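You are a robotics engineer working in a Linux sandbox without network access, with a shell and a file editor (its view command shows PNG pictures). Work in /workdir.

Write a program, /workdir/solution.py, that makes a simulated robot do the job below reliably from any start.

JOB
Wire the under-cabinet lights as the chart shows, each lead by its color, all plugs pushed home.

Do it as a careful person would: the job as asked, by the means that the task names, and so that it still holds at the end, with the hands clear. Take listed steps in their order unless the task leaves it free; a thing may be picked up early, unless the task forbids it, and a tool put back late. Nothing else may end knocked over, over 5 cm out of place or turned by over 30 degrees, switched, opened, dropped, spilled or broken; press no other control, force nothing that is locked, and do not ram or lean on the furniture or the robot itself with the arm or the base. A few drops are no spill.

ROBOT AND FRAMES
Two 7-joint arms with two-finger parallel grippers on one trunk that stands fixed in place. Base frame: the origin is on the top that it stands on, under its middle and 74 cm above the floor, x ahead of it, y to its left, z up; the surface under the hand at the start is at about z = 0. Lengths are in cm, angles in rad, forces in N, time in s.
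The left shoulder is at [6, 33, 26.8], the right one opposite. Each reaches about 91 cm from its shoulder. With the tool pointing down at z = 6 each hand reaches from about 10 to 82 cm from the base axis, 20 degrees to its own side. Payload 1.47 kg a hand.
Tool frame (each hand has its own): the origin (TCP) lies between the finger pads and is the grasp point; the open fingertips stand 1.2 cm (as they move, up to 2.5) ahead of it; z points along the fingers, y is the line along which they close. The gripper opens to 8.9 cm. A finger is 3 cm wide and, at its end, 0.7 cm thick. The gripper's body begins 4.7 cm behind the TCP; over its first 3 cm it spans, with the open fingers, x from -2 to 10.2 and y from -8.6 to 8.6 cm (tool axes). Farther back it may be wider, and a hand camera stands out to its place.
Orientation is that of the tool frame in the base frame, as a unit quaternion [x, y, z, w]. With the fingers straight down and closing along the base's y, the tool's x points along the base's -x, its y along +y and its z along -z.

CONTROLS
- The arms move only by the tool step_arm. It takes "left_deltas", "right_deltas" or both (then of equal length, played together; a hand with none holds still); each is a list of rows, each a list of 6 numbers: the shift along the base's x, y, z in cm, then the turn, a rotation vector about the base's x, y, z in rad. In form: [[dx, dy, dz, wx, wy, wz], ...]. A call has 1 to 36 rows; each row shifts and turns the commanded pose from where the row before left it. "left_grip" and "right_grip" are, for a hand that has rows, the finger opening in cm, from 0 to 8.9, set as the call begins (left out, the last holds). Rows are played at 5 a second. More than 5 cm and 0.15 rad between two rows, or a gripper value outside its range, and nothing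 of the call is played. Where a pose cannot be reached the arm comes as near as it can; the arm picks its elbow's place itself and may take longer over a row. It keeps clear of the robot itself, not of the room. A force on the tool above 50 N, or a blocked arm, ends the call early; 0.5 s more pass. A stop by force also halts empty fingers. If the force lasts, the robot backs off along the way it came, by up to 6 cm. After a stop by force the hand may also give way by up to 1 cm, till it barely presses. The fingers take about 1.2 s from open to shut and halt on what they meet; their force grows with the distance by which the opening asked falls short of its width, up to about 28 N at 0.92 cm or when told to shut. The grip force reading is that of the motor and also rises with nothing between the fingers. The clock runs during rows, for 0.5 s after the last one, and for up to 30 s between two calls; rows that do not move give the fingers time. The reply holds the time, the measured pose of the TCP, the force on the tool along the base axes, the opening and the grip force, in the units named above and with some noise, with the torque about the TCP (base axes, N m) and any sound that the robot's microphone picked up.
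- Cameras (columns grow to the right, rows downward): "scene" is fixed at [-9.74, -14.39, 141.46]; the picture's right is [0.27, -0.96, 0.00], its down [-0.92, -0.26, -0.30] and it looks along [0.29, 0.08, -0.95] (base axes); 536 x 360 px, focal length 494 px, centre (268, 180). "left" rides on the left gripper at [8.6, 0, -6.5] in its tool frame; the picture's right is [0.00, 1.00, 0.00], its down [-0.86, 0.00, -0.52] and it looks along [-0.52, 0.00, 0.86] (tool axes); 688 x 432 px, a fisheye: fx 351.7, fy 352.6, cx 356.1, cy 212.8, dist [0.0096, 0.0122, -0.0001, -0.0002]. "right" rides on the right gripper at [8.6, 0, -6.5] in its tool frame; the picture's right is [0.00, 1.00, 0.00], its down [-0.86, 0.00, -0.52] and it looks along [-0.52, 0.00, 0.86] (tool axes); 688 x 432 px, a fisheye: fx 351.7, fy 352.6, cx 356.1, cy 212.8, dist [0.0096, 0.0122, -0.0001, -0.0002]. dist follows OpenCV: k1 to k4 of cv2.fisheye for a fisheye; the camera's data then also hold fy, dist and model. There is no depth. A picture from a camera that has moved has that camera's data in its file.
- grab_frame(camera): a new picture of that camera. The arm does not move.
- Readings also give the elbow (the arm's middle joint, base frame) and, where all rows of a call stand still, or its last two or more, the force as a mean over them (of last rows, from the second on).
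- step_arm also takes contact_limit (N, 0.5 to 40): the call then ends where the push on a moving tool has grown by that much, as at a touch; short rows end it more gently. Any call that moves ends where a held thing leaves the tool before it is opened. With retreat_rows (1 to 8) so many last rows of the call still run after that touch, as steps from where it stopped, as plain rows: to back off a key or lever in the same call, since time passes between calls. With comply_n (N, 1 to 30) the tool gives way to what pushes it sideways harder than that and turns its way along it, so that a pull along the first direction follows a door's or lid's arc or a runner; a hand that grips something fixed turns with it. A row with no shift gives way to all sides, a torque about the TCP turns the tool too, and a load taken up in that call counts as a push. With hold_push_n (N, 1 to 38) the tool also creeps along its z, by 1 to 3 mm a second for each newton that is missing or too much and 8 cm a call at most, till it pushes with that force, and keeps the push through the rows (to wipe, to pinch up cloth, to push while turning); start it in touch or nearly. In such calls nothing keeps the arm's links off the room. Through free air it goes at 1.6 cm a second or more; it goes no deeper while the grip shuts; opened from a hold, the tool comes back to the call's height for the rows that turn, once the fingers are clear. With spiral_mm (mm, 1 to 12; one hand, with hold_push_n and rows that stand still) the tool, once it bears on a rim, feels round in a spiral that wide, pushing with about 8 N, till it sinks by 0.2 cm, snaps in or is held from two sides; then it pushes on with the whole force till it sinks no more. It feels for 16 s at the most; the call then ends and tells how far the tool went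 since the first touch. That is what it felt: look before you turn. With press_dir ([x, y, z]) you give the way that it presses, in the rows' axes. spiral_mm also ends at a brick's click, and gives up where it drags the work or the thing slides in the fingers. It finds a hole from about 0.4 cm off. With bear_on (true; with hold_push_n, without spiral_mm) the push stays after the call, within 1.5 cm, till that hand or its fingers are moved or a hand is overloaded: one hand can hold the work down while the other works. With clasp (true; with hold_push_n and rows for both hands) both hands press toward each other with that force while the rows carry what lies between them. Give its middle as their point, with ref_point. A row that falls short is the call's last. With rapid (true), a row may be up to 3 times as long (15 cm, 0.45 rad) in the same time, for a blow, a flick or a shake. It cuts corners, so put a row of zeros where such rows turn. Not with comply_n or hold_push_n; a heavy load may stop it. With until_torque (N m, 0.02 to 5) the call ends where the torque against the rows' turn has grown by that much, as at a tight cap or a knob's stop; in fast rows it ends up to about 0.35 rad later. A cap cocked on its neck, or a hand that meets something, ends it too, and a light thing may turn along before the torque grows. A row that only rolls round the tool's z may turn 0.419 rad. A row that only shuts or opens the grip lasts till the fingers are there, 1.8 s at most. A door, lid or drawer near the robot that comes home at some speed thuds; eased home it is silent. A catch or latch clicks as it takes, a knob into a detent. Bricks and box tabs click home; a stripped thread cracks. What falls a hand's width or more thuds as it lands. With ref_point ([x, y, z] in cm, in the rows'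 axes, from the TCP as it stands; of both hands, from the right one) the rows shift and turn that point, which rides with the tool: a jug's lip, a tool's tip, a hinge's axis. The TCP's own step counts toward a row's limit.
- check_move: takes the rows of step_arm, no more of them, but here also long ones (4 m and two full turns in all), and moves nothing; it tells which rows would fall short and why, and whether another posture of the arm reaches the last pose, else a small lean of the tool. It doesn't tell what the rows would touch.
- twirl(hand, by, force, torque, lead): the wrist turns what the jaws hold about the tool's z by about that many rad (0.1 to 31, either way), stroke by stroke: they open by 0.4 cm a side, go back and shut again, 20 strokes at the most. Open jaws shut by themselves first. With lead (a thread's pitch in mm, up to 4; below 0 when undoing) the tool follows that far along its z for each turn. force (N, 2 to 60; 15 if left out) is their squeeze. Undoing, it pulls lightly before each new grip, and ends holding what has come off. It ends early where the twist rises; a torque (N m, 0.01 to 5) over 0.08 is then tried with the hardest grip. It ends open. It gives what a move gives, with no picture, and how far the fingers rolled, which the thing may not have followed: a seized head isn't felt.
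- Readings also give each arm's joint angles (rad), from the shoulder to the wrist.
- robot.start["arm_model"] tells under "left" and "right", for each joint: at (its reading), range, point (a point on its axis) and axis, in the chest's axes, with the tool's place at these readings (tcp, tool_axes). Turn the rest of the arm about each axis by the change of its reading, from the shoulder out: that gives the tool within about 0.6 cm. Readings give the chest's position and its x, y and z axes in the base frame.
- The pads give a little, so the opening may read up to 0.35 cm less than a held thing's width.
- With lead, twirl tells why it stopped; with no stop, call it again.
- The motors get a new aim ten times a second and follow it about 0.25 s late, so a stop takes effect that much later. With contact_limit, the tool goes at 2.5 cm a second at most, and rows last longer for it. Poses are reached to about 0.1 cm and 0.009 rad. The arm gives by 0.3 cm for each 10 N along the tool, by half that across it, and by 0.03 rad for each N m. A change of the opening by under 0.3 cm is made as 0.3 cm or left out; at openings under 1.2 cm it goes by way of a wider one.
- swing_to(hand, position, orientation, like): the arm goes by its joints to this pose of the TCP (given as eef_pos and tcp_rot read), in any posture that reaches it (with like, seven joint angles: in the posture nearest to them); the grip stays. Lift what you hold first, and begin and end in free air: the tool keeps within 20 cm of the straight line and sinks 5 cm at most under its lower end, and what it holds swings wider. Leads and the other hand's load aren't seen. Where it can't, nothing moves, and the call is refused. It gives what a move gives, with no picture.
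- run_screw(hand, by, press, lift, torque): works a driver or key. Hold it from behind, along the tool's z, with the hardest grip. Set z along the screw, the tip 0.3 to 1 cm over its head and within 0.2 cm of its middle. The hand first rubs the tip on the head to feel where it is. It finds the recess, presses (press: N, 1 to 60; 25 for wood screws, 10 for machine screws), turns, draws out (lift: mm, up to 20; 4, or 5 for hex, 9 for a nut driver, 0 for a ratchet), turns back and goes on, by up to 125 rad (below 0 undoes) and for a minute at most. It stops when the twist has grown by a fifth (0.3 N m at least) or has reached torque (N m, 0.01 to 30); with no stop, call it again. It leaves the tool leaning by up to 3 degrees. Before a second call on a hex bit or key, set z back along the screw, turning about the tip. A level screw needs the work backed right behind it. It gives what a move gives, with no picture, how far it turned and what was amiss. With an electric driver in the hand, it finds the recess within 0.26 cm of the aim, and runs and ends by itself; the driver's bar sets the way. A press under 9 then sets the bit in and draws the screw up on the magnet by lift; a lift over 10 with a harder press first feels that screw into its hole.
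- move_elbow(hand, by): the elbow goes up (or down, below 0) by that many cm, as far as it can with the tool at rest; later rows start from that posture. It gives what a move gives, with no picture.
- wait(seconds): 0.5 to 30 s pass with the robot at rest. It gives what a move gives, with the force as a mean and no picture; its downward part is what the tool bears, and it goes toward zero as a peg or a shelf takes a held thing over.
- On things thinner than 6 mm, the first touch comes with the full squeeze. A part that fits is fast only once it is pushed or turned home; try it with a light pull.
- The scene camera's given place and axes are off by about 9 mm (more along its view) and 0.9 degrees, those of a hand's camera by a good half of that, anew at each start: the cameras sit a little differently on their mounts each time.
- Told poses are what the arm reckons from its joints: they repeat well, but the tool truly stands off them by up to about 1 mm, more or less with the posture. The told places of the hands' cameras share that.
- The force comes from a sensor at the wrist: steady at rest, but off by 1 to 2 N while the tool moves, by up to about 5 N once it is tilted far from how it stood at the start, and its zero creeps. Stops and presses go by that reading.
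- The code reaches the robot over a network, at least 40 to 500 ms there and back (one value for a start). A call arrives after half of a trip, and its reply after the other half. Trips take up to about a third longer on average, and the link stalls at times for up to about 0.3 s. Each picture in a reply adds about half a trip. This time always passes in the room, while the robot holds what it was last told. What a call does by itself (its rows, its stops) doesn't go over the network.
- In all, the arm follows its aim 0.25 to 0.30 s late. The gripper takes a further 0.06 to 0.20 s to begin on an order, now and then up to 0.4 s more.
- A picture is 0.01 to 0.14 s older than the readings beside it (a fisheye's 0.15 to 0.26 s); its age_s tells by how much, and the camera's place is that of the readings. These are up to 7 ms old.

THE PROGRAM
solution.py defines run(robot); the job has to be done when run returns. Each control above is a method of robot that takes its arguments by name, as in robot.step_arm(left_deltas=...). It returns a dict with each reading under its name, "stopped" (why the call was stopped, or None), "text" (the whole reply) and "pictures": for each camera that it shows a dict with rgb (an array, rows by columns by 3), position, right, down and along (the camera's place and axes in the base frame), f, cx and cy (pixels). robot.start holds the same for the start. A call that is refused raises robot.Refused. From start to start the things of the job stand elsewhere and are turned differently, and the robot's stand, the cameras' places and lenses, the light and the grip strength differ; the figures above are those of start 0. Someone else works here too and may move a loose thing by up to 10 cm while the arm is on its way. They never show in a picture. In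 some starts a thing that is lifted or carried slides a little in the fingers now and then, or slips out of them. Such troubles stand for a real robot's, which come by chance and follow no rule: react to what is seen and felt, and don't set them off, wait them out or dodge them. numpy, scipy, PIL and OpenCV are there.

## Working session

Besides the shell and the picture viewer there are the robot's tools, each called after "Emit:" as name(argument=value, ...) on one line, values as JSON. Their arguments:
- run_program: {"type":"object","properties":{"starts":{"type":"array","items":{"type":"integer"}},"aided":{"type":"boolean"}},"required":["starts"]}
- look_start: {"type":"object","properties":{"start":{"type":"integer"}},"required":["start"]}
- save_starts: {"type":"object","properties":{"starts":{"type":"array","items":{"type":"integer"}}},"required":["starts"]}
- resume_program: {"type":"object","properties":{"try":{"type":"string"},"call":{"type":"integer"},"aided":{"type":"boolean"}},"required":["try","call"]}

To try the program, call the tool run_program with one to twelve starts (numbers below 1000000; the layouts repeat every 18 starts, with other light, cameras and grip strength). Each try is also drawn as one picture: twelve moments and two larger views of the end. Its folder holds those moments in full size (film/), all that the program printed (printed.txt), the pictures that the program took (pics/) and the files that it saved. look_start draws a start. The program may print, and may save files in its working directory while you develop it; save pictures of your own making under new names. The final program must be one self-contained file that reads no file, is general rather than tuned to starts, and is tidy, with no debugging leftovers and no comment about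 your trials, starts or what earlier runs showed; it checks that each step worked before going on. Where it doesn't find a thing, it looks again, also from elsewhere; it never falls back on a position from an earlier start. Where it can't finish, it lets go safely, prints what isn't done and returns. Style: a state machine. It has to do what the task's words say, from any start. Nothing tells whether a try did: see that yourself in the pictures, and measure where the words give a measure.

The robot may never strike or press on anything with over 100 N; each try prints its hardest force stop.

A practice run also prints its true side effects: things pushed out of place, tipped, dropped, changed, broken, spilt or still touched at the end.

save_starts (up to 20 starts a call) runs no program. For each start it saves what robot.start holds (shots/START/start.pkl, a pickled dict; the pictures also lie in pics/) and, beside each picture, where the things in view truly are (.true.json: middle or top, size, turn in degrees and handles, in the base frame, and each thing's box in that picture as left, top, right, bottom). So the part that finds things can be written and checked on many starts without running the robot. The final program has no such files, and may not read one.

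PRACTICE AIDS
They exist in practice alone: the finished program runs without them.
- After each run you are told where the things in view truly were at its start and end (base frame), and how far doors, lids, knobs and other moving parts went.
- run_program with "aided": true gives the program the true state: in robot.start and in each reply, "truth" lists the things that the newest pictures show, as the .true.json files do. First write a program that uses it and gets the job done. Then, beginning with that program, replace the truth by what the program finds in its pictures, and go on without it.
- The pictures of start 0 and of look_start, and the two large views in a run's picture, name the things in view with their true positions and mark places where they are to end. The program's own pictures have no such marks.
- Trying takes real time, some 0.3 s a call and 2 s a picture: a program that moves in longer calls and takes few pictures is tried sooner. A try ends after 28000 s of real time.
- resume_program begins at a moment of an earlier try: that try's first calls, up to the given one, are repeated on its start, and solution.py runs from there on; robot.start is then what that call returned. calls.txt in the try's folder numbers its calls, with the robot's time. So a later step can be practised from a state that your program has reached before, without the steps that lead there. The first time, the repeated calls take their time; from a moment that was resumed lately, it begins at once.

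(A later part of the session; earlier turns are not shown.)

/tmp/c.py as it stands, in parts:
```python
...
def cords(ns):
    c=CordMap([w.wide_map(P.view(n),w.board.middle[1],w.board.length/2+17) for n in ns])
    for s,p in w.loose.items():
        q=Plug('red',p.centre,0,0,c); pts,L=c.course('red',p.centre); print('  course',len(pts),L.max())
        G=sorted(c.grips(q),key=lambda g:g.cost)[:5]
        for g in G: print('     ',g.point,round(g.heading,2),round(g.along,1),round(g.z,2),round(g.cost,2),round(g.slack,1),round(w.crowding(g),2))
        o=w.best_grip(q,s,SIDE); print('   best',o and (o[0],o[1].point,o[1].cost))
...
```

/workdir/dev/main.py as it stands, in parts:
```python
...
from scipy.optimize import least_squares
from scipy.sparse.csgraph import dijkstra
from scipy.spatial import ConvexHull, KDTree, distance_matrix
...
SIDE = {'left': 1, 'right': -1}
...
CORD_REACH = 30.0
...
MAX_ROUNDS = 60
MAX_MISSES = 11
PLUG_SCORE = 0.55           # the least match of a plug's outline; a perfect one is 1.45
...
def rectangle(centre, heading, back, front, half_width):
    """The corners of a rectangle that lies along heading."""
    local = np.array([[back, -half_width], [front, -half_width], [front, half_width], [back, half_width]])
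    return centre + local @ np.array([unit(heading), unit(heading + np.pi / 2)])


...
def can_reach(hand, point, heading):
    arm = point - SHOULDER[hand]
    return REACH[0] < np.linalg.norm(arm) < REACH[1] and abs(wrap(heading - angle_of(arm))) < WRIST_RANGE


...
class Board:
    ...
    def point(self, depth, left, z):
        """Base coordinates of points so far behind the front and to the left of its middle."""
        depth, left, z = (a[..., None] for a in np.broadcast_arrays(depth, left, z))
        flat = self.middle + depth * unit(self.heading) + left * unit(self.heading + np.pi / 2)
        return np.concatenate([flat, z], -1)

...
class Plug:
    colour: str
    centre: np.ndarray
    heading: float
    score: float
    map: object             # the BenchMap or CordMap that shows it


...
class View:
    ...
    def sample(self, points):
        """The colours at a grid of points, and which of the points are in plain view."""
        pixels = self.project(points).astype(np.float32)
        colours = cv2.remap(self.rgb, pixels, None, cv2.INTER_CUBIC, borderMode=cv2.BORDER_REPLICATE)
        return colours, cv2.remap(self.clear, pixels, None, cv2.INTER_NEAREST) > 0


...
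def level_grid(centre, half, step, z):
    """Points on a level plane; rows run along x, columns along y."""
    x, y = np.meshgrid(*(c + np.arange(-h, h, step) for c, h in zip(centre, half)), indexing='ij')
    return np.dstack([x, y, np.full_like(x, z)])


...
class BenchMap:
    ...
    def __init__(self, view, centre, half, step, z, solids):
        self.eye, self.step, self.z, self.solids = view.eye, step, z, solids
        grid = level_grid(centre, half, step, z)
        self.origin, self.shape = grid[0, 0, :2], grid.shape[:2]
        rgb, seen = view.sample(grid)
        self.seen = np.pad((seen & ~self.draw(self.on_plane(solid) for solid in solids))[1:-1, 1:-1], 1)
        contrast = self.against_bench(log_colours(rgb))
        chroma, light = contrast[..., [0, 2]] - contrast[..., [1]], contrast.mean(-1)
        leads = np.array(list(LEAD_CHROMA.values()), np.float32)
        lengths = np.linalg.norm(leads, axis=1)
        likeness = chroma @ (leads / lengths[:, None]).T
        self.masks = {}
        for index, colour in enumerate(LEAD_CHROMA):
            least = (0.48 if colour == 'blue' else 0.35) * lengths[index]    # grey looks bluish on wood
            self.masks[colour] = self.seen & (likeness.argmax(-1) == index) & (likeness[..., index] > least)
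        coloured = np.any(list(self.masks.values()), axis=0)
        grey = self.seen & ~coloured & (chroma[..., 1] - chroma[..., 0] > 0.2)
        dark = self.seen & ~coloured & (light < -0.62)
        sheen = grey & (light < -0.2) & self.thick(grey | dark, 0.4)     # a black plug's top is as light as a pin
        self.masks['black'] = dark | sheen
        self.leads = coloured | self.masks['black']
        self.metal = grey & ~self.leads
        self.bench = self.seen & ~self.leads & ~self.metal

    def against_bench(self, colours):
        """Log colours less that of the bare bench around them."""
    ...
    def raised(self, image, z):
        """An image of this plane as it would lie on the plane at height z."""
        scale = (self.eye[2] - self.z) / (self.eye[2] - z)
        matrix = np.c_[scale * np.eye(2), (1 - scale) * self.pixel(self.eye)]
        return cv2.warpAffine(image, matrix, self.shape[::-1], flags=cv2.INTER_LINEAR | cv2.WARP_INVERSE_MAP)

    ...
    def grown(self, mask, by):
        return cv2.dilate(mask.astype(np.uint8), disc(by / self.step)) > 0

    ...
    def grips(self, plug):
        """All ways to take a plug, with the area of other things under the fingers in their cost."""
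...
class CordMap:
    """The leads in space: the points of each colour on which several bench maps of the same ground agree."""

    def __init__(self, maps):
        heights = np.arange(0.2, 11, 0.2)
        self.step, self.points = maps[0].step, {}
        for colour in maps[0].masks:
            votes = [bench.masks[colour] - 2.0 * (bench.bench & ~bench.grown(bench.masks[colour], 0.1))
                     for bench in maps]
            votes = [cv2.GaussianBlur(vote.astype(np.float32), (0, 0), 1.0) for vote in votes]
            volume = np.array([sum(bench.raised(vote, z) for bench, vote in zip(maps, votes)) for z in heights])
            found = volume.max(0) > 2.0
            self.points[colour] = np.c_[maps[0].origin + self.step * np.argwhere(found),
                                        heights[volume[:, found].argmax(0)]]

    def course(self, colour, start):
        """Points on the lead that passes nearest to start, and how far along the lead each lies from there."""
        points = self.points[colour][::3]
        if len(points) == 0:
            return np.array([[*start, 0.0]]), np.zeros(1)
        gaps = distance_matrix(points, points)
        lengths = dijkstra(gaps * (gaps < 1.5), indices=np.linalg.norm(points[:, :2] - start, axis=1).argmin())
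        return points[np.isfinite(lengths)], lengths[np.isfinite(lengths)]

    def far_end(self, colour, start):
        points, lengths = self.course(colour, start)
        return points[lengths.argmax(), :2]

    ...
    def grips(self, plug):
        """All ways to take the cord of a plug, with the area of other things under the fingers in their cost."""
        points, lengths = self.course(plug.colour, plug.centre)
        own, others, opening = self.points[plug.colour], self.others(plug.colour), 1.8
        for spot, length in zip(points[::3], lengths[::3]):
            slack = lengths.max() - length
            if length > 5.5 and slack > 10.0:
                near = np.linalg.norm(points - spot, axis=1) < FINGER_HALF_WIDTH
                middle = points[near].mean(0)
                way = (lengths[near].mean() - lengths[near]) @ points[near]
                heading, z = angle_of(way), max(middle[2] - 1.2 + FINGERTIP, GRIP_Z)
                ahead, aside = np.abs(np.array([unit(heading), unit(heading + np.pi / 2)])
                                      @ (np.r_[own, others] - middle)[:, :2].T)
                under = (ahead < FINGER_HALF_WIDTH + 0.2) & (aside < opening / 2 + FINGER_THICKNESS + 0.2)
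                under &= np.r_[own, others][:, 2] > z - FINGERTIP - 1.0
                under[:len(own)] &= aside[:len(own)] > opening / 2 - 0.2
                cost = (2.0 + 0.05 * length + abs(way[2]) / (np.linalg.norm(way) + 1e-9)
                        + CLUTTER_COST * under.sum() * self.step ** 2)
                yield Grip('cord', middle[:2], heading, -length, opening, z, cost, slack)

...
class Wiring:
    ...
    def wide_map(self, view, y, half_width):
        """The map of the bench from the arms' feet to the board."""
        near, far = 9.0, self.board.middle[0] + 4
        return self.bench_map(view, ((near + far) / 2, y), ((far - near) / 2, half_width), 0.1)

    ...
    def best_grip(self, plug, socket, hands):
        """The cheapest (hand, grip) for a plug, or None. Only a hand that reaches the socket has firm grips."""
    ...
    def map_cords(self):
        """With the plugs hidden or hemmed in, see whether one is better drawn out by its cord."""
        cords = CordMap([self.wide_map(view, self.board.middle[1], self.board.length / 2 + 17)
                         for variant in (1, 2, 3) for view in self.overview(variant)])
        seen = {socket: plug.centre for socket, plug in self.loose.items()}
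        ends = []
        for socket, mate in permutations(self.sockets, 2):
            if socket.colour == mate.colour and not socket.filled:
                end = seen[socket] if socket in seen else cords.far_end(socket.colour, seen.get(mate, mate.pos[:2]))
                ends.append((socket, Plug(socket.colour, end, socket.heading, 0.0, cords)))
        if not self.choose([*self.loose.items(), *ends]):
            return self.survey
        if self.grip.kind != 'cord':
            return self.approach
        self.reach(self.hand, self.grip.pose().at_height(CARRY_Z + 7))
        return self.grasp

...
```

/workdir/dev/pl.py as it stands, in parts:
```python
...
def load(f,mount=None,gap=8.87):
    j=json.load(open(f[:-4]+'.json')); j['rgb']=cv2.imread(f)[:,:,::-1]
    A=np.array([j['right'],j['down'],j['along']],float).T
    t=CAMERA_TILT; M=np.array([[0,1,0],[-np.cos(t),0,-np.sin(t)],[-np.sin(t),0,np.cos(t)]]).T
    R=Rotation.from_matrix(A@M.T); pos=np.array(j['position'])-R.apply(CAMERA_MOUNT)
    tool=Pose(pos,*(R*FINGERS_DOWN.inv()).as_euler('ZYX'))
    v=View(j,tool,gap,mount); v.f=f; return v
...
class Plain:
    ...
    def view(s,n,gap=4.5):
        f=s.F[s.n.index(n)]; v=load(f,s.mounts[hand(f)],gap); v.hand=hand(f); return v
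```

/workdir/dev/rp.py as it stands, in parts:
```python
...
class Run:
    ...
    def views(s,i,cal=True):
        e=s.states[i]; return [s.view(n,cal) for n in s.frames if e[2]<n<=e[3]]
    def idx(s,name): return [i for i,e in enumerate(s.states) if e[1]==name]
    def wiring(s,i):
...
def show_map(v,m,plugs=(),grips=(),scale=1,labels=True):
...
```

View /tmp/m.png

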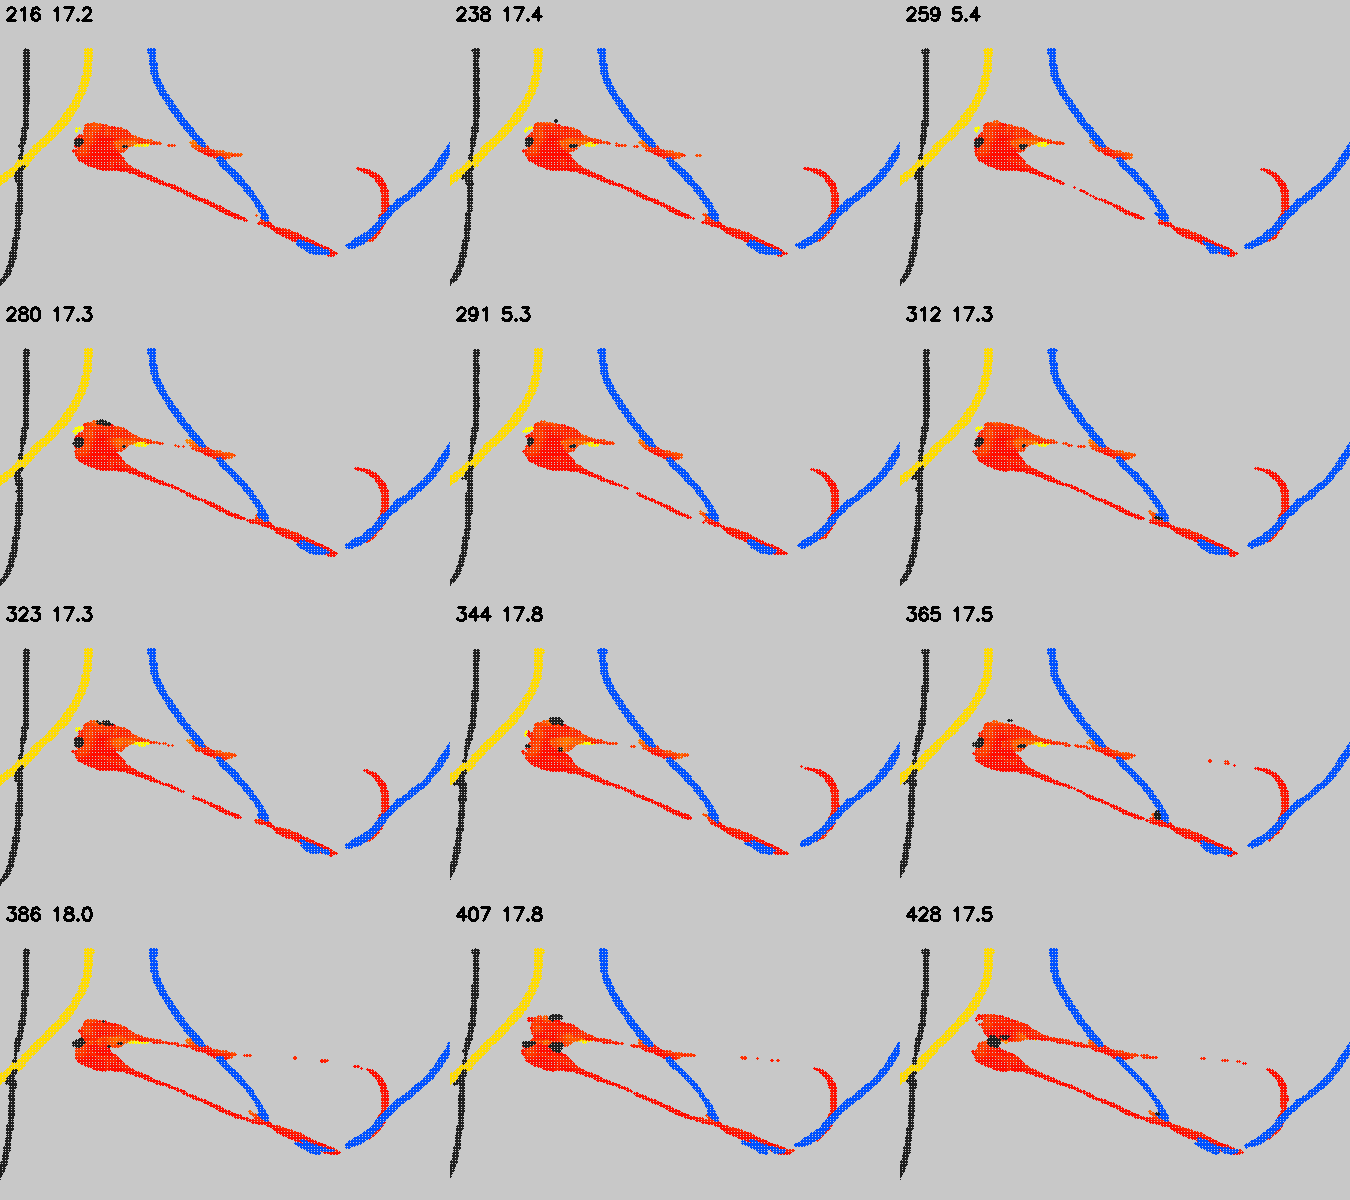

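```bash
cd /workdir; cat > /tmp/e.py <<'EOF'
import sys; sys.path.insert(0,'/workdir/dev')
from pl import *
P=pickle.load(open('/tmp/P307.pkl','rb'))
r=Run('026_start307'); i=r.idx('map_cords')[0]; w=r.wiring(i-1)
P.mounts=r.mounts
V=[P.view(k) for k in (259,260,262,263,265,266)]
M=[w.wide_map(v,w.board.middle[1],w.board.length/2+17) for v in V]
g=level_grid((28,0),(10,14),0.1,0.0)
G=[v.sample(g)[0].mean(-1).astype(np.float32) for v in V]
ims=[]
for v,m in zip(V,M):
    row=[]
    for y in (3,0,-4):
        c=int((y-m.origin[1])/m.step); k=m.masks['red'][:,c]
        runs=np.flatnonzero(np.diff(np.r_[0,k,0])).reshape(-1,2)
        row.append([(round(float(m.origin[0]+m.step*(a+b-1)/2),2),int(b-a)) for a,b in runs])
    print(v.hand,v.eye.round(0),row)
    a,b=show_map(v,m); n0,n1=a.shape[:2]
    c=int((w.board.middle[1]+w.board.length/2+17-16)/.1); ims.append(np.hstack([a[30:290,c:c+300],b[30:290,c:c+300]]))
cv2.imwrite('/tmp/m.png',np.vstack([np.hstack(ims[k:k+2]) for k in (0,2,4)]))
EOF
python /tmp/e.py; ls dev/*.py; cat dev/cm2.py
```

```text
left [35. 27. 35.] [[(28.7, 5), (32.0, 5)], [(27.4, 5), (31.45, 4)], [(26.05, 6), (31.15, 4)]]
right [ 34. -24.  34.] [[(29.3, 5), (32.25, 4)], [(27.9, 5), (31.75, 4)], [(26.55, 6), (31.55, 4)]]
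left [43. 14. 29.] [[(28.75, 4), (31.7, 5)], [(27.4, 5), (31.2, 5)], [(26.1, 5), (31.0, 5)]]
right [ 42. -10.  29.] [[(29.3, 5), (32.0, 5)], [(27.85, 4), (31.55, 6)], [(26.5, 7), (31.45, 4)]]
left [33. 17. 41.] [[(28.6, 5), (31.9, 5)], [(27.3, 5), (31.45, 4)], [(26.0, 5), (31.1, 5)]]
right [ 32. -13.  40.] [[(29.2, 5), (32.35, 4)], [(27.8, 5), (31.85, 4)], [(26.5, 5), (31.6, 5)]]
dev/appendix.py
dev/av.py
dev/base0.py
dev/cal1.py
dev/cam0.py
dev/cm.py
dev/cm2.py
dev/col.py
dev/creep.py
dev/det.py
dev/ed.py
dev/exp1.py
dev/exp2.py
dev/exp3.py
dev/faults.py
dev/faults2.py
dev/fing.py
dev/fuse.py
dev/h2.py
dev/held0.py
dev/held1.py
dev/held2.py
dev/held3.py
dev/hs.py
dev/insp.py
dev/main.py
dev/main_v012.py
dev/main_v014.py
dev/main_v019.py
dev/main_v020.py
dev/main_v021.py
dev/main_v024.py
dev/main_v025.py
dev/mkexp.py
dev/mkheld.py
dev/mkres.py
dev/mont.py
dev/mv.py
dev/pl.py
dev/ps.py
dev/rp.py
dev/seat.py
dev/sk.py
dev/sk2.py
dev/sk3.py
dev/sock1.py
dev/t1.py
dev/t2.py
dev/t3.py
dev/t4.py
dev/top.py
"cord maps of a run with the grips that were chosen: cm2.py run state..."
import sys; sys.path.insert(0,'dev')
from cm import *
r=Run(sys.argv[1]); ims=[]; lab=[]
for i in map(int,sys.argv[2:]):
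    w=r.wiring(i); V=r.views(i); c=CordMap([w.wide_map(v,w.board.middle[1],w.board.length/2+17) for v in V]); place=None
    print(i,w.hand,w.plug.colour,w.plug.centre,w.grip)
    if w.grip.kind=='cord':
        w.plug.map=c; place=w.free_place(w.grip.point-3*unit(w.grip.heading))
    im=show_cords(w,c,w.grip,place)[:380,150:-150]
    v=V[2] if w.grip.point[1]>w.board.middle[1] else V[3]
    m=w.bench_map(v,w.grip.point,(12,12),24/380)
    ims.append(np.hstack([im,show_map(v,m,[],[],1,False)[0][:380]])); lab.append(i)
mont(ims,1,labels=lab)
```

View /tmp/m.png

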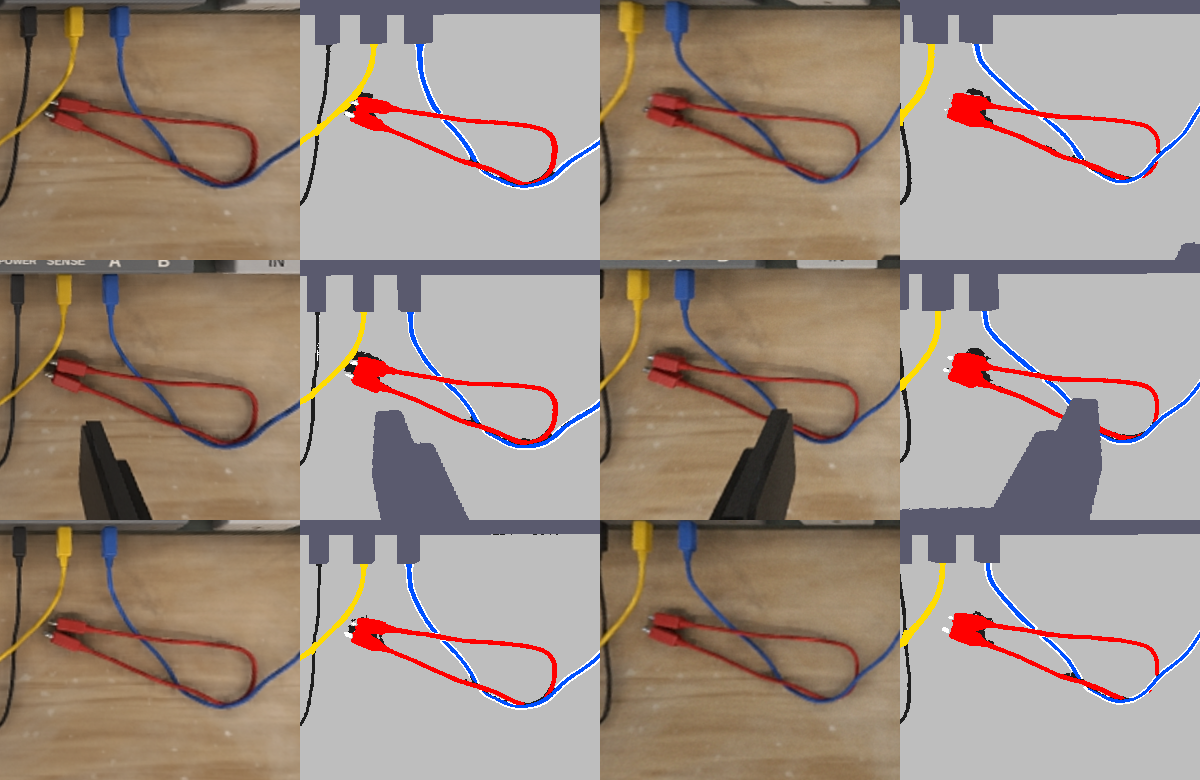

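```bash
cd /workdir; cat > dev/cm3.py <<'EOF'
import sys; sys.path.insert(0,'/workdir/dev')
from pl import *
from multiprocessing import Pool
from scipy.sparse.csgraph import connected_components
def build(maps,k,k2=1,thr=2.0,shift=0):
    heights=np.arange(0.2,11,0.2); c=CordMap.__new__(CordMap); c.step=.1; c.points={}
    for colour in maps[0].masks:
        votes=[b.masks[colour]-2.0*(b.bench&~b.grown(b.masks[colour],0.1)) for b in maps]
        votes=[cv2.GaussianBlur(cv2.dilate(v.astype(np.float32),np.ones((k,k2),np.uint8)),(0,0),1.0) for v in votes]
        vol=np.array([sum(b.raised(v,z) for b,v in zip(maps,votes)) for z in heights]); f=vol.max(0)>thr
        c.points[colour]=np.c_[maps[0].origin+.1*np.argwhere(f),heights[vol[:,f].argmax(0)]]
    return c
VAR={'old':(1,1,2.0),'x3':(3,1,2.0),'x5':(5,1,2.0),'x5t3':(5,1,3.0),'x5y3':(5,3,3.0)}
def stats(c):
    out=[]
    for col,p in c.points.items():
        p=p[::3]
        if len(p)<2: out.append((0,0,0)); continue
        g=distance_matrix(p,p); n,l=connected_components(g*(g<1.5)); big=np.bincount(l).argmax()
        e=c.far_end(col,p[l==big][0,:2]); out.append((c.course(col,e)[1].max(),(l==big).sum(),(l!=big).sum()))
    return np.array(out)
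def getmaps(d,i):
    if d=='P':
        P=pickle.load(open('/tmp/P307.pkl','rb')); r=Run('026_start307'); w=r.wiring(r.idx('map_cords')[0]-1); P.mounts=r.mounts
        V=[P.view(i+k) for k in (0,1,3,4,6,7)]
    else:
        r=Run(d); w=r.wiring(i); V=r.views(i)
    return w,V,[w.wide_map(v,w.board.middle[1],w.board.length/2+17) for v in V]
def one(job):
    cv2.setNumThreads(1)
    w,V,M=getmaps(*job)
    return job,{k:stats(build(M,*a)) for k,a in VAR.items()}
if __name__=='__main__':
    jobs=[('P',259),('P',291)]
    for d in sorted(os.listdir('/workdir/runs')):
        if d[:3] in('023','024','026'): jobs+=[(d,i) for i in Run(d).idx('map_cords')[:1]+Run(d).idx('map_cords')[2:][-1:]]
    with Pool(2) as p: R=p.map(one,jobs,1)
    pickle.dump(R,open('/tmp/cm3.pkl','wb')); print(len(R))
    for k in VAR:
        a=np.concatenate([x[k] for j,x in R]); print(k,'complete',(a[:,0]>35).mean().round(3),'<25',(a[:,0]<25).mean().round(3),'median len',np.median(a[:,0]).round(1),'pts',np.median(a[:,1]),'stray',a[:,2].mean().round(1))
EOF
time python dev/cm3.py
```

```text
36
old complete 0.694 <25 0.267 median len 37.2 pts 619.5 stray 87.2
x3 complete 0.828 <25 0.133 median len 40.5 pts 823.0 stray 69.2
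x5 complete 0.833 <25 0.133 median len 40.6 pts 968.5 stray 83.6
x5t3 complete 0.689 <25 0.217 median len 37.3 pts 782.0 stray 73.4
x5y3 complete 0.756 <25 0.15 median len 37.7 pts 1079.0 stray 83.2
real	4m49.641s
user	8m58.283s
sys	0m29.773s
```

```bash
cd /workdir; cat > dev/cm4.py <<'EOF'
from cm3 import *
def one(job):
    cv2.setNumThreads(1)
    w,V,M=getmaps(*job)
    return job,w.board,{k:build(M,*a).points for k,a in {'x3':(3,1,2.0),'x5':(5,1,2.0),'x3t1':(3,1,1.2)}.items()}
if __name__=='__main__':
    jobs=[j for j,x in pickle.load(open('/tmp/cm3.pkl','rb'))]
    with Pool(2) as p: R=p.map(one,jobs,1)
    pickle.dump(R,open('/tmp/cm4.pkl','wb'))
EOF
python dev/cm4.py; cat > /tmp/f.py <<'EOF'
import sys; sys.path.insert(0,'/workdir/dev')
from cm3 import *
from scipy.sparse.csgraph import minimum_spanning_tree
R=pickle.load(open('/tmp/cm4.pkl','rb'))
def diam(p,br):
    p=p[::3]; g=distance_matrix(p,p); t=minimum_spanning_tree(g).toarray(); L=np.maximum(g*(g<1.5),t*(t<br))
    n,l=connected_components(L,directed=False); big=np.bincount(l).argmax()
    d=dijkstra(L,directed=False,indices=np.flatnonzero(l==big)[0]); d[~np.isfinite(d)]=-1
    d=dijkstra(L,directed=False,indices=d.argmax()); return d[np.isfinite(d)].max()
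for k in R[0][2]:
    for br in (1.5,2.5,3.5):
        a=np.array([diam(p,br) for j,b,x in R for p in x[k].values()]); print(k,br,(a>35).mean().round(2),(a<25).mean().round(3),(a>50).mean().round(3))
ims=[]
for j,b,x in R:
    ds={c:diam(p,2.5) for c,p in x['x5'].items()}
    if min(ds.values())<25:
        im=np.full((230,640,3),200,np.uint8)
        for col,pts in x['x5'].items():
            for X,y,z in pts: im[int((b.middle[0]+1-X)*7)%230,int((b.middle[1]+45-y)*7)%640]=PAL[col]
        cv2.putText(im,f'{j} '+' '.join(f'{c} {d:.0f}' for c,d in ds.items() if d<25),(5,222),0,.5,(0,0,0),1); ims.append(im)
print(len(ims)); ims=ims[:10]; ims+=[ims[0]*0]*(len(ims)%2)
cv2.imwrite('/tmp/m.png',np.vstack([np.hstack(ims[k:k+2]) for k in range(0,len(ims),2)]))
EOF
python /tmp/f.py
```

```text
x3 1.5 0.83 0.133 0.0
x3 2.5 0.87 0.106 0.0
x3 3.5 0.89 0.089 0.0
x5 1.5 0.83 0.133 0.0
x5 2.5 0.86 0.1 0.0
x5 3.5 0.87 0.089 0.0
x3t1 1.5 0.86 0.111 0.0
x3t1 2.5 0.87 0.094 0.0
x3t1 3.5 0.88 0.072 0.0
13
```

View /tmp/m.png

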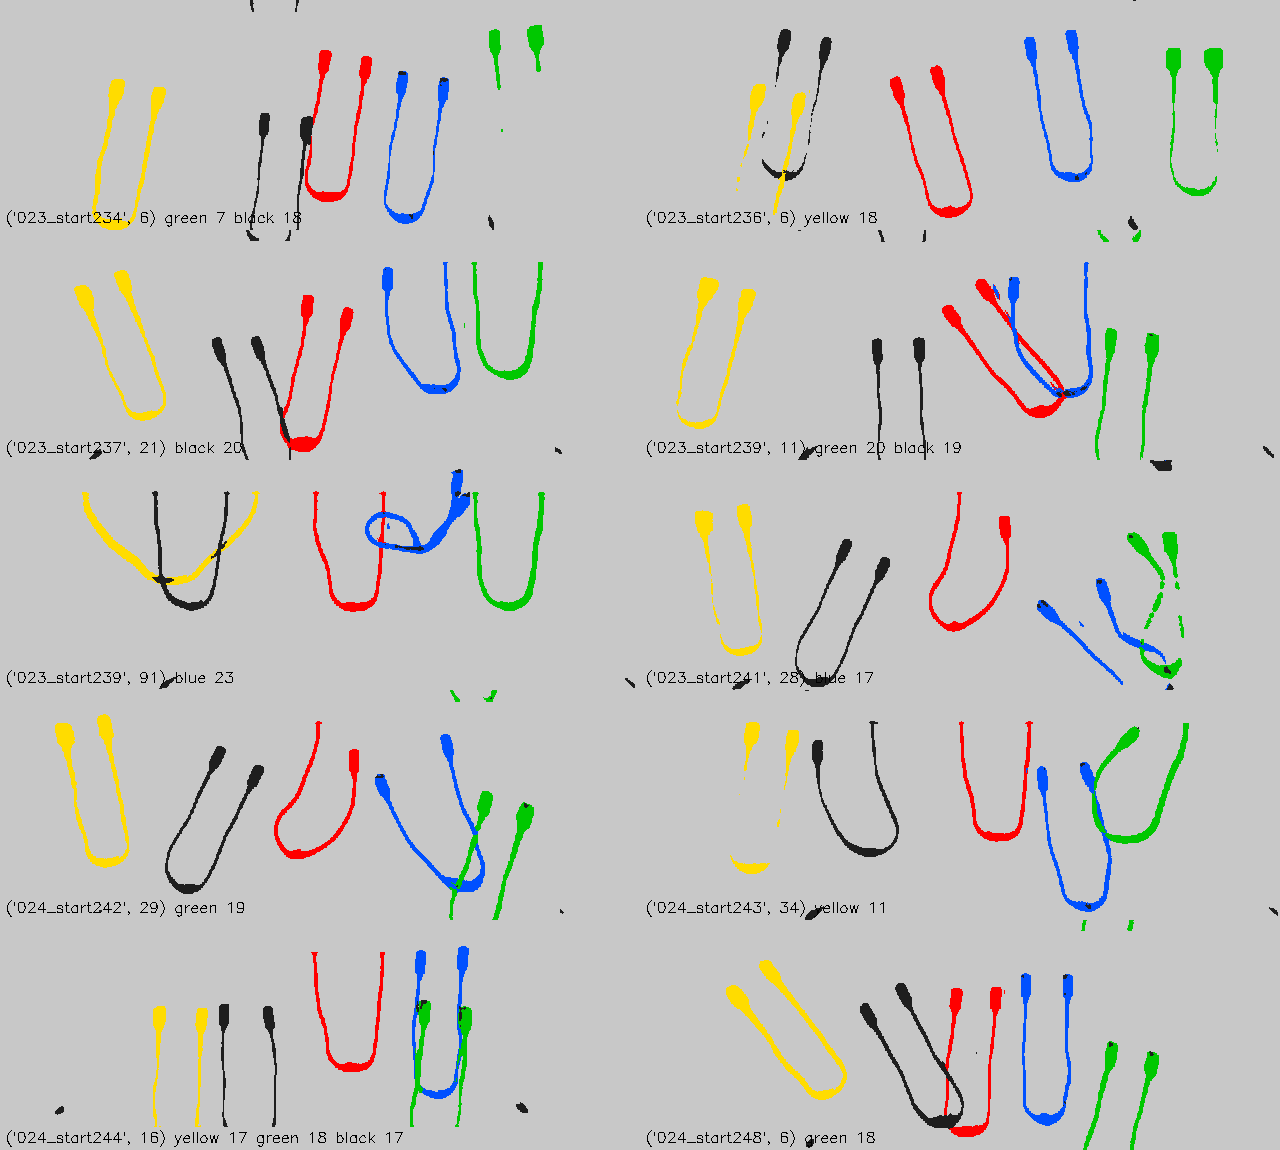

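```bash
cd /workdir; python - <<'EOF'
s=open('dev/main.py').read()
def rep(a,b):
    global s
    assert s.count(a)==1,a
    s=s.replace(a,b)
rep("from scipy.sparse.csgraph import dijkstra","from scipy.sparse.csgraph import dijkstra, minimum_spanning_tree")
rep('''    """The leads in space: the points of each colour on which several bench maps of the same ground agree."""
''','''    """The leads in space: the points of each colour on which several bench maps of the same ground agree.

    The two cameras differ by some millimetres, so votes are widened, and a cord may seem to lie just under the bench.
    """
''')
rep("heights = np.arange(0.2, 11, 0.2)","heights = np.arange(-0.6, 11, 0.2)")
rep("votes = [cv2.GaussianBlur(vote.astype(np.float32), (0, 0), 1.0) for vote in votes]",
    "votes = [cv2.GaussianBlur(cv2.dilate(np.float32(vote), np.ones((3, 1))), (0, 0), 1.0) for vote in votes]")
rep("found = volume.max(0) > 2.0","found = volume.max(0) > 1.7")
rep("heights[volume[:, found].argmax(0)]]","np.maximum(heights[volume[:, found].argmax(0)], 0.2)]")
rep('''        lengths = dijkstra(gaps * (gaps < 1.5), indices=np.linalg.norm(points[:, :2] - start, axis=1).argmin())
''','''        bridges = minimum_spanning_tree(gaps).toarray() > 0     # over the places where the cord is hidden
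        links = gaps * ((gaps < 1.5) | (bridges & (gaps < 3.0)))
        lengths = dijkstra(links, directed=False, indices=np.linalg.norm(points[:, :2] - start, axis=1).argmin())
''')
rep('''        for spot, length in zip(points[::3], lengths[::3]):
            slack = lengths.max() - length
''','''        whole = max(lengths.max(), CORD_REACH if plug.score > 0 else 0.0)
        for spot, length in zip(points[::3], lengths[::3]):
            slack = whole - length
''')
rep('''    score: float
    map: object ''','''    score: float            # how clearly it shows; 0 for the place where its cord goes out of sight
    map: object ''')
rep('''        seen = {socket: plug.centre for socket, plug in self.loose.items()}
        ends = []
        for socket, mate in permutations(self.sockets, 2):
            if socket.colour == mate.colour and not socket.filled:
                end = seen[socket] if socket in seen else cords.far_end(socket.colour, seen.get(mate, mate.pos[:2]))
                ends.append((socket, Plug(socket.colour, end, socket.heading, 0.0, cords)))
''','''        ends = [(socket, replace(plug, map=cords)) for socket, plug in self.loose.items()]
        for socket, mate in permutations(self.sockets, 2):
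            if socket.colour == mate.colour and not socket.filled and socket not in self.loose:
                end = cords.far_end(socket.colour, self.loose[mate].centre if mate in self.loose else mate.pos[:2])
                ends.append((socket, Plug(socket.colour, end, socket.heading, 0.0, cords)))
''')
rep("MAX_MISSES = 11","MAX_MISSES = 15")
open('dev/main.py','w').write(s)
EOF
awk 'length>120' dev/main.py
cat > dev/cm5.py <<'EOF'
from cm3 import *
def one(job):
    cv2.setNumThreads(1)
    w,V,M=getmaps(*job); t=time.process_time(); c=CordMap(M); st=stats(c); t=time.process_time()-t
    g=None
    if job[0]=='P': w.plug=Plug('red',np.array([32.8,8.75]),1.4,1.0,c)
    else: w.plug.map=c
    w.failures=[]; t2=time.process_time(); g=w.best_grip(w.plug,w.socket,SIDE); t2=time.process_time()-t2
    return job,w.board,c.points,st,t,t2,g,w.grip,w.plug.colour
if __name__=='__main__':
    jobs=[j for j,x in pickle.load(open('/tmp/cm3.pkl','rb'))]
    with Pool(2) as p: R=p.map(one,jobs,1)
    pickle.dump(R,open('/tmp/cm5.pkl','wb'))
    a=np.concatenate([x[3] for x in R]); print('complete',(a[:,0]>35).mean().round(3),'<15',(a[:,0]<15).mean().round(3),'stray',a[:,2].mean().round(1),'time',max(x[4] for x in R),max(x[5] for x in R))
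    for x in R:
        g=x[6] and x[6][1]; o=x[7]
        print(x[0],x[8],'new',g and (g.point.round(1).tolist(),round(float(g.along),1),round(float(g.z),1),round(float(g.cost),1)),'old',(o.kind,o.point.round(1).tolist(),round(float(o.along),1),round(float(o.z),1),round(float(o.cost),1)))
    ims=[]
    for j,b,pts,*_,g,o,col in [x for x in R if x[0] in (('P',259),('P',291),('023_start234',6),('023_start236',6),('023_start241',28),('024_start243',34),('023_start239',11),('023_start239',91))]:
        im=np.full((260,640,3),200,np.uint8); px=lambda p:(int((b.middle[1]+45-p[1])*7)%640,int((b.middle[0]+1-p[0])*7)%260)
        for c,p in pts.items():
            for q in p: im[px(q)[::-1]]=PAL[c]
        if g: cv2.polylines(im,[np.array([px(q) for q in rectangle(g[1].point,g[1].heading,-1.5,1.5,1.7)])],True,(255,0,255),1)
        cv2.putText(im,f'{j}',(5,252),0,.5,(0,0,0),1); ims.append(im)
    cv2.imwrite('/tmp/m.png',np.vstack([np.hstack(ims[k:k+2]) for k in range(0,len(ims),2)]))
EOF
python dev/cm5.py
```

```text
complete 0.894 <15 0.006 stray 73.2 time 6.202522552000005 0.5476841219999926
('P', 259) red new ([29.4, 4.5], -5.5, 2.7, 2.3) old ('body', [32.5, 6.8], -2.0, 2.7, 5.7)
('P', 291) red new ([29.5, 4.6], -5.5, 2.7, 2.3) old ('body', [32.5, 6.8], -2.0, 2.7, 5.7)
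('023_start232', 21) red new ([28.0, -5.9], -5.5, 2.7, 2.4) old ('cord', [29.2, -6.5], -4.2, 2.7, 2.3)
('023_start232', 71) green new ([27.6, -34.0], -5.8, 2.7, 2.4) old ('cord', [28.5, -33.3], -4.5, 2.7, 2.3)
('023_start233', 16) yellow new ([31.6, 36.3], -5.8, 2.7, 2.3) old ('cord', [32.6, 36.2], -4.9, 2.7, 2.3)
('023_start233', 71) blue new ([22.0, -11.5], -17.9, 2.7, 3.2) old ('cord', [22.8, -10.7], -16.9, 2.7, 3.0)
('023_start234', 6) blue new ([23.0, -18.8], -32.3, 2.7, 3.7) old ('cord', [26.9, -25.6], -4.1, 2.7, 2.4)
('023_start234', 86) blue new ([31.7, -20.7], -7.4, 2.7, 2.4) old ('cord', [32.0, -20.6], -7.1, 2.7, 2.4)
('023_start235', 6) green new ([23.8, -20.3], -6.0, 2.7, 2.4) old ('cord', [24.4, -20.8], -5.3, 2.7, 2.4)
('023_start235', 56) green new ([21.5, -17.9], -12.9, 2.7, 2.7) old ('cord', [21.6, -17.9], -12.9, 2.7, 2.7)
('023_start236', 6) blue new ([32.1, -25.4], -5.6, 2.7, 2.4) old ('firm', [37.0, -24.4], -0.6, 2.7, 0.0)
('023_start236', 50) red new ([19.2, -2.8], -5.7, 2.7, 2.4) old ('cord', [20.5, -2.1], -4.3, 2.7, 2.3)
('023_start237', 21) yellow new ([30.5, 27.2], -5.8, 2.7, 2.4) old ('cord', [32.3, 27.8], -4.1, 2.7, 2.3)
('023_start239', 11) green new ([21.4, -15.8], -5.6, 2.7, 2.3) old ('cord', [22.1, -15.9], -5.0, 2.7, 2.3)
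('023_start239', 91) blue new ([34.3, -7.0], -6.3, 2.7, 2.4) old ('cord', [34.1, -6.9], -6.6, 2.7, 2.4)
('023_start240', 36) red new ([26.1, -0.1], -5.8, 2.7, 2.3) old ('cord', [27.3, 0.1], -4.6, 2.7, 2.3)
('023_start240', 51) red new ([24.0, -3.5], -5.6, 2.7, 2.3) old ('cord', [24.5, -2.5], -4.5, 2.7, 2.3)
('023_start241', 6) green new ([26.0, -15.8], -11.5, 2.7, 2.6) old ('cord', [31.8, -20.2], -4.1, 2.7, 2.3)
('023_start241', 28) yellow new ([30.0, 31.7], -5.5, 2.7, 2.4) old ('cord', [31.6, 31.9], -4.0, 2.7, 2.3)
('023_start246', 16) red new ([29.7, 0.9], -6.2, 2.7, 2.4) old ('cord', [31.3, 0.1], -4.4, 2.7, 2.3)
('023_start246', 61) blue new ([22.3, -9.7], -6.4, 2.7, 2.4) old ('cord', [23.7, -7.9], -4.0, 2.7, 2.3)
('024_start242', 29) black new ([29.0, 18.5], -5.6, 2.7, 2.4) old ('cord', [30.3, 17.8], -4.0, 2.7, 2.3)
('024_start243', 34) yellow new ([30.7, 37.0], -5.6, 2.7, 2.3) old ('firm', [35.4, 35.4], -0.6, 2.7, 0.0)
('024_start244', 16) yellow new None old ('cord', [19.9, 13.0], -4.7, 2.7, 2.3)
('024_start245', 6) yellow new ([27.8, 26.5], -5.5, 2.7, 2.4) old ('cord', [29.0, 26.0], -4.2, 2.7, 2.4)
('024_start247', 49) black new ([30.7, 10.3], -6.2, 2.7, 2.4) old ('cord', [32.2, 10.5], -4.7, 2.7, 2.3)
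('024_start248', 6) red new ([25.4, 13.0], -6.7, 2.7, 2.4) old ('cord', [27.8, 12.6], -4.1, 2.7, 2.3)
('024_start249', 26) yellow new ([29.3, 22.1], -5.6, 2.7, 2.4) old ('cord', [30.5, 21.5], -4.2, 2.7, 2.3)
('024_start249', 65) green new ([27.4, -20.8], -10.7, 2.7, 2.6) old ('firm', [36.0, -24.5], -0.7, 3.0, 1.4)
('024_start250', 6) black new ([31.6, 16.9], -5.6, 2.7, 2.3) old ('cord', [31.9, 16.9], -5.2, 2.7, 2.3)
('024_start251', 6) green new ([32.3, -32.0], -5.5, 2.7, 2.4) old ('cord', [33.8, -31.7], -4.1, 2.7, 2.3)
('024_start252', 16) green new ([31.0, -42.2], -6.7, 2.7, 2.4) old ('cord', [33.5, -42.2], -4.2, 2.7, 2.3)
('024_start253', 46) red new ([27.5, -4.7], -9.3, 2.7, 2.6) old ('cord', [27.5, -4.7], -9.3, 2.7, 2.6)
('024_start264', 31) black new ([24.2, 14.6], -5.6, 2.7, 2.4) old ('cord', [24.1, 14.3], -6.0, 2.7, 2.4)
('024_start264', 98) red new ([26.4, 7.9], -17.9, 2.7, 3.0) old ('cord', [26.5, 8.3], -17.8, 2.7, 3.0)
('026_start307', 47) red new ([29.4, 4.5], -5.7, 2.7, 2.3) old ('cord', [29.4, 4.2], -6.0, 2.7, 2.3)
```

View /tmp/m.png

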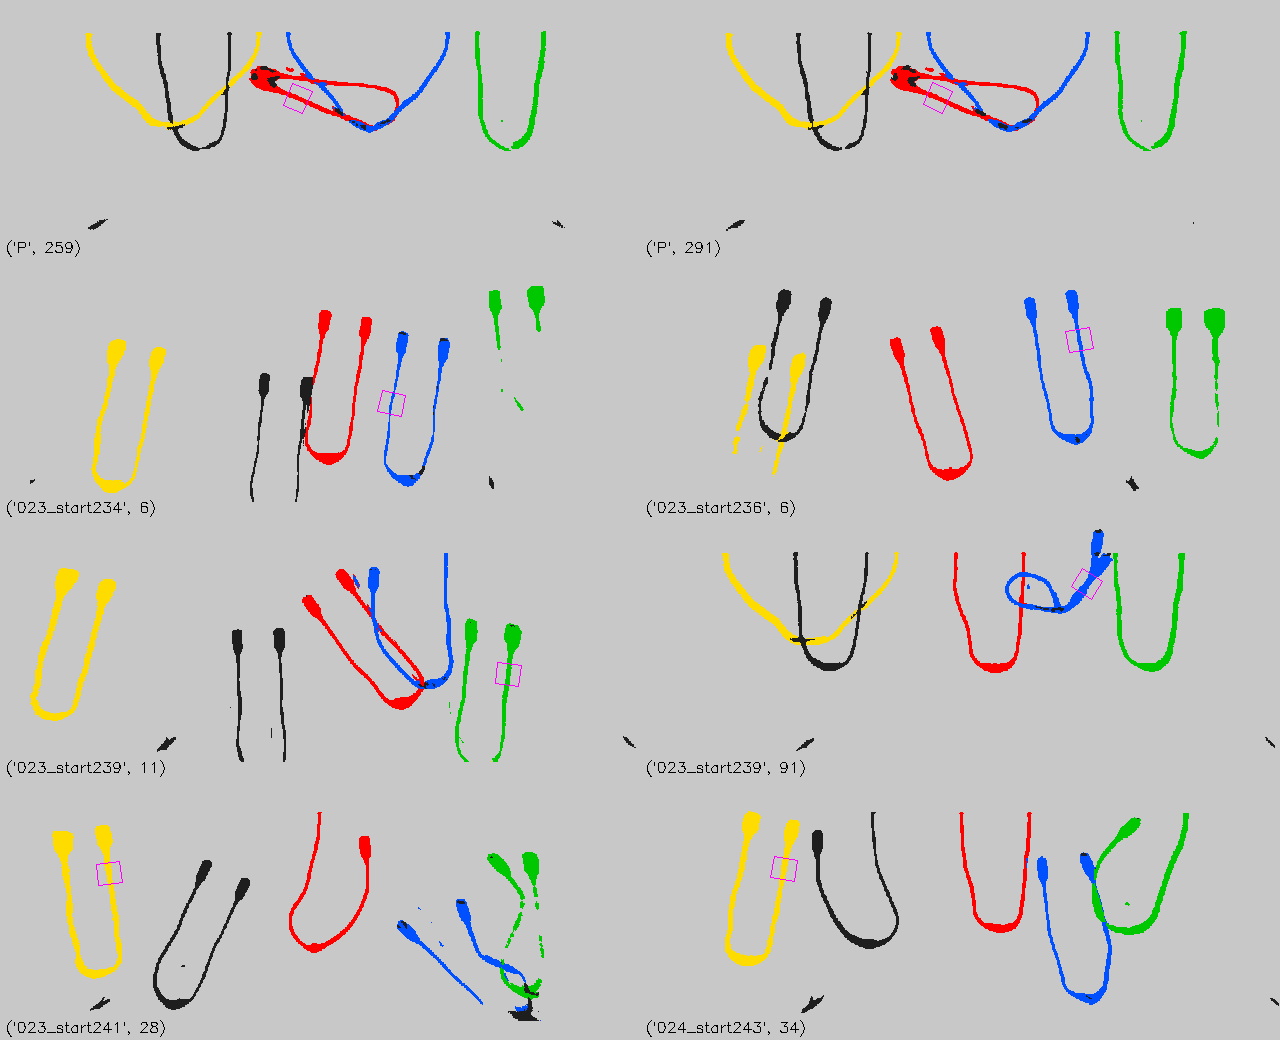

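```bash
cd /workdir; cat > /tmp/g.py <<'EOF'
import sys; sys.path.insert(0,'/workdir/dev')
from cm3 import *
w,V,M=getmaps('023_start234',6); c=CordMap(M); w.plug.map=c
print(w.plug.centre,w.plug.score)
for g in sorted(c.grips(w.plug),key=lambda g:-g.along)[:40:4]: print(g.point,round(g.heading,2),round(g.along,1),round(g.z,2),round(g.cost,2),can_reach('right',g.point,g.heading),can_reach('left',g.point,g.heading))
ims=[]
for v,m in zip(V,M):
    a,b=show_map(v,m); k=int((w.board.middle[1]+w.board.length/2+17+15)/.1); ims.append(np.hstack([a[30:330,k:k+300],b[30:330,k:k+300]])); print(v.hand,v.eye)
cv2.imwrite('/tmp/m.png',np.vstack([np.hstack(ims[k:k+2]) for k in (0,2,4)]))
EOF
python /tmp/g.py
```

```text
[ 30.7  -26.16] 0.0
[ 25.17 -25.35] -0.13 -5.7 2.7 2.64 False True
[ 23.88 -25.16] -0.16 -7.0 2.7 2.72 False True
[ 22.52 -24.95] -0.13 -8.3 2.7 2.93 False True
[ 20.9  -24.83] -0.01 -9.9 2.7 2.98 False True
[ 19.52 -24.8 ] -0.03 -11.3 2.7 2.57 False True
[ 18.03 -24.62] -0.22 -12.6 2.7 2.65 False True
[ 17.16 -24.38] -0.31 -13.7 2.7 2.73 False True
[ 16.51 -24.18] -0.33 -14.4 2.7 2.73 False True
[ 15.34 -23.77] -0.32 -15.6 2.7 3.29 False True
[ 14.03 -23.3 ] -0.36 -17.0 2.7 6.24 False True
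left [33.99 17.17 33.53]
right [ 34.19 -33.15  33.94]
left [41.9   4.16 27.9 ]
right [ 42.24 -20.05  28.24]
left [32.02  7.21 39.26]
right [ 32.34 -23.07  39.53]
```

View /tmp/m.png

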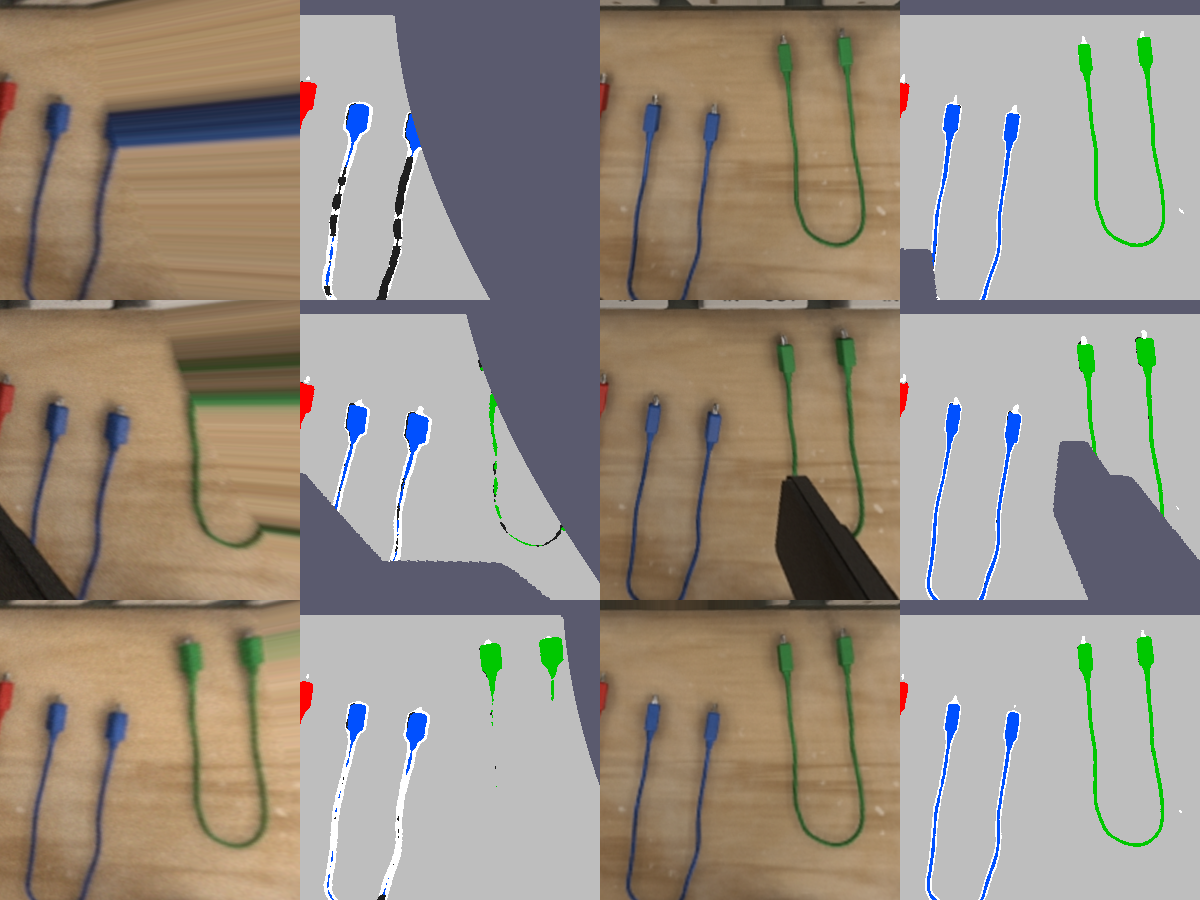

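```bash
cd /workdir; python - <<'EOF'
s=open('dev/main.py').read()
def rep(a,b):
    global s
    assert s.count(a)==1,a
    s=s.replace(a,b)
rep('''        self.bench = self.seen & ~self.leads & ~self.metal
''','''        self.bench = self.seen & ~self.leads & ~self.metal
        self.sharp = np.linalg.norm(grid - view.eye, axis=-1) < 53.0     # near enough for a cord to show
''')
rep('''            votes = [bench.masks[colour] - 2.0 * (bench.bench & ~bench.grown(bench.masks[colour], 0.1))
''','''            votes = [bench.masks[colour] - 2.0 * (bench.bench & bench.sharp & ~bench.grown(bench.masks[colour], 0.1))
''')
open('dev/main.py','w').write(s)
EOF
awk 'length>120' dev/main.py; python dev/cm5.py | cut -c1-100 | awk 'NR==1 || /None/ || NR<5'
```

```text
complete 0.917 <15 0.0 stray 69.9 time 6.452185610999999 0.5965246399999984
('P', 259) red new ([29.4, 4.5], -5.5, 2.7, 2.3) old ('body', [32.5, 6.8], -2.0, 2.7, 5.7)
('P', 291) red new ([29.5, 4.6], -5.5, 2.7, 2.3) old ('body', [32.5, 6.8], -2.0, 2.7, 5.7)
('023_start232', 21) red new ([28.0, -5.9], -5.5, 2.7, 2.4) old ('cord', [29.2, -6.5], -4.2, 2.7, 2.
('024_start244', 16) yellow new None old ('cord', [19.9, 13.0], -4.7, 2.7, 2.3)
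```

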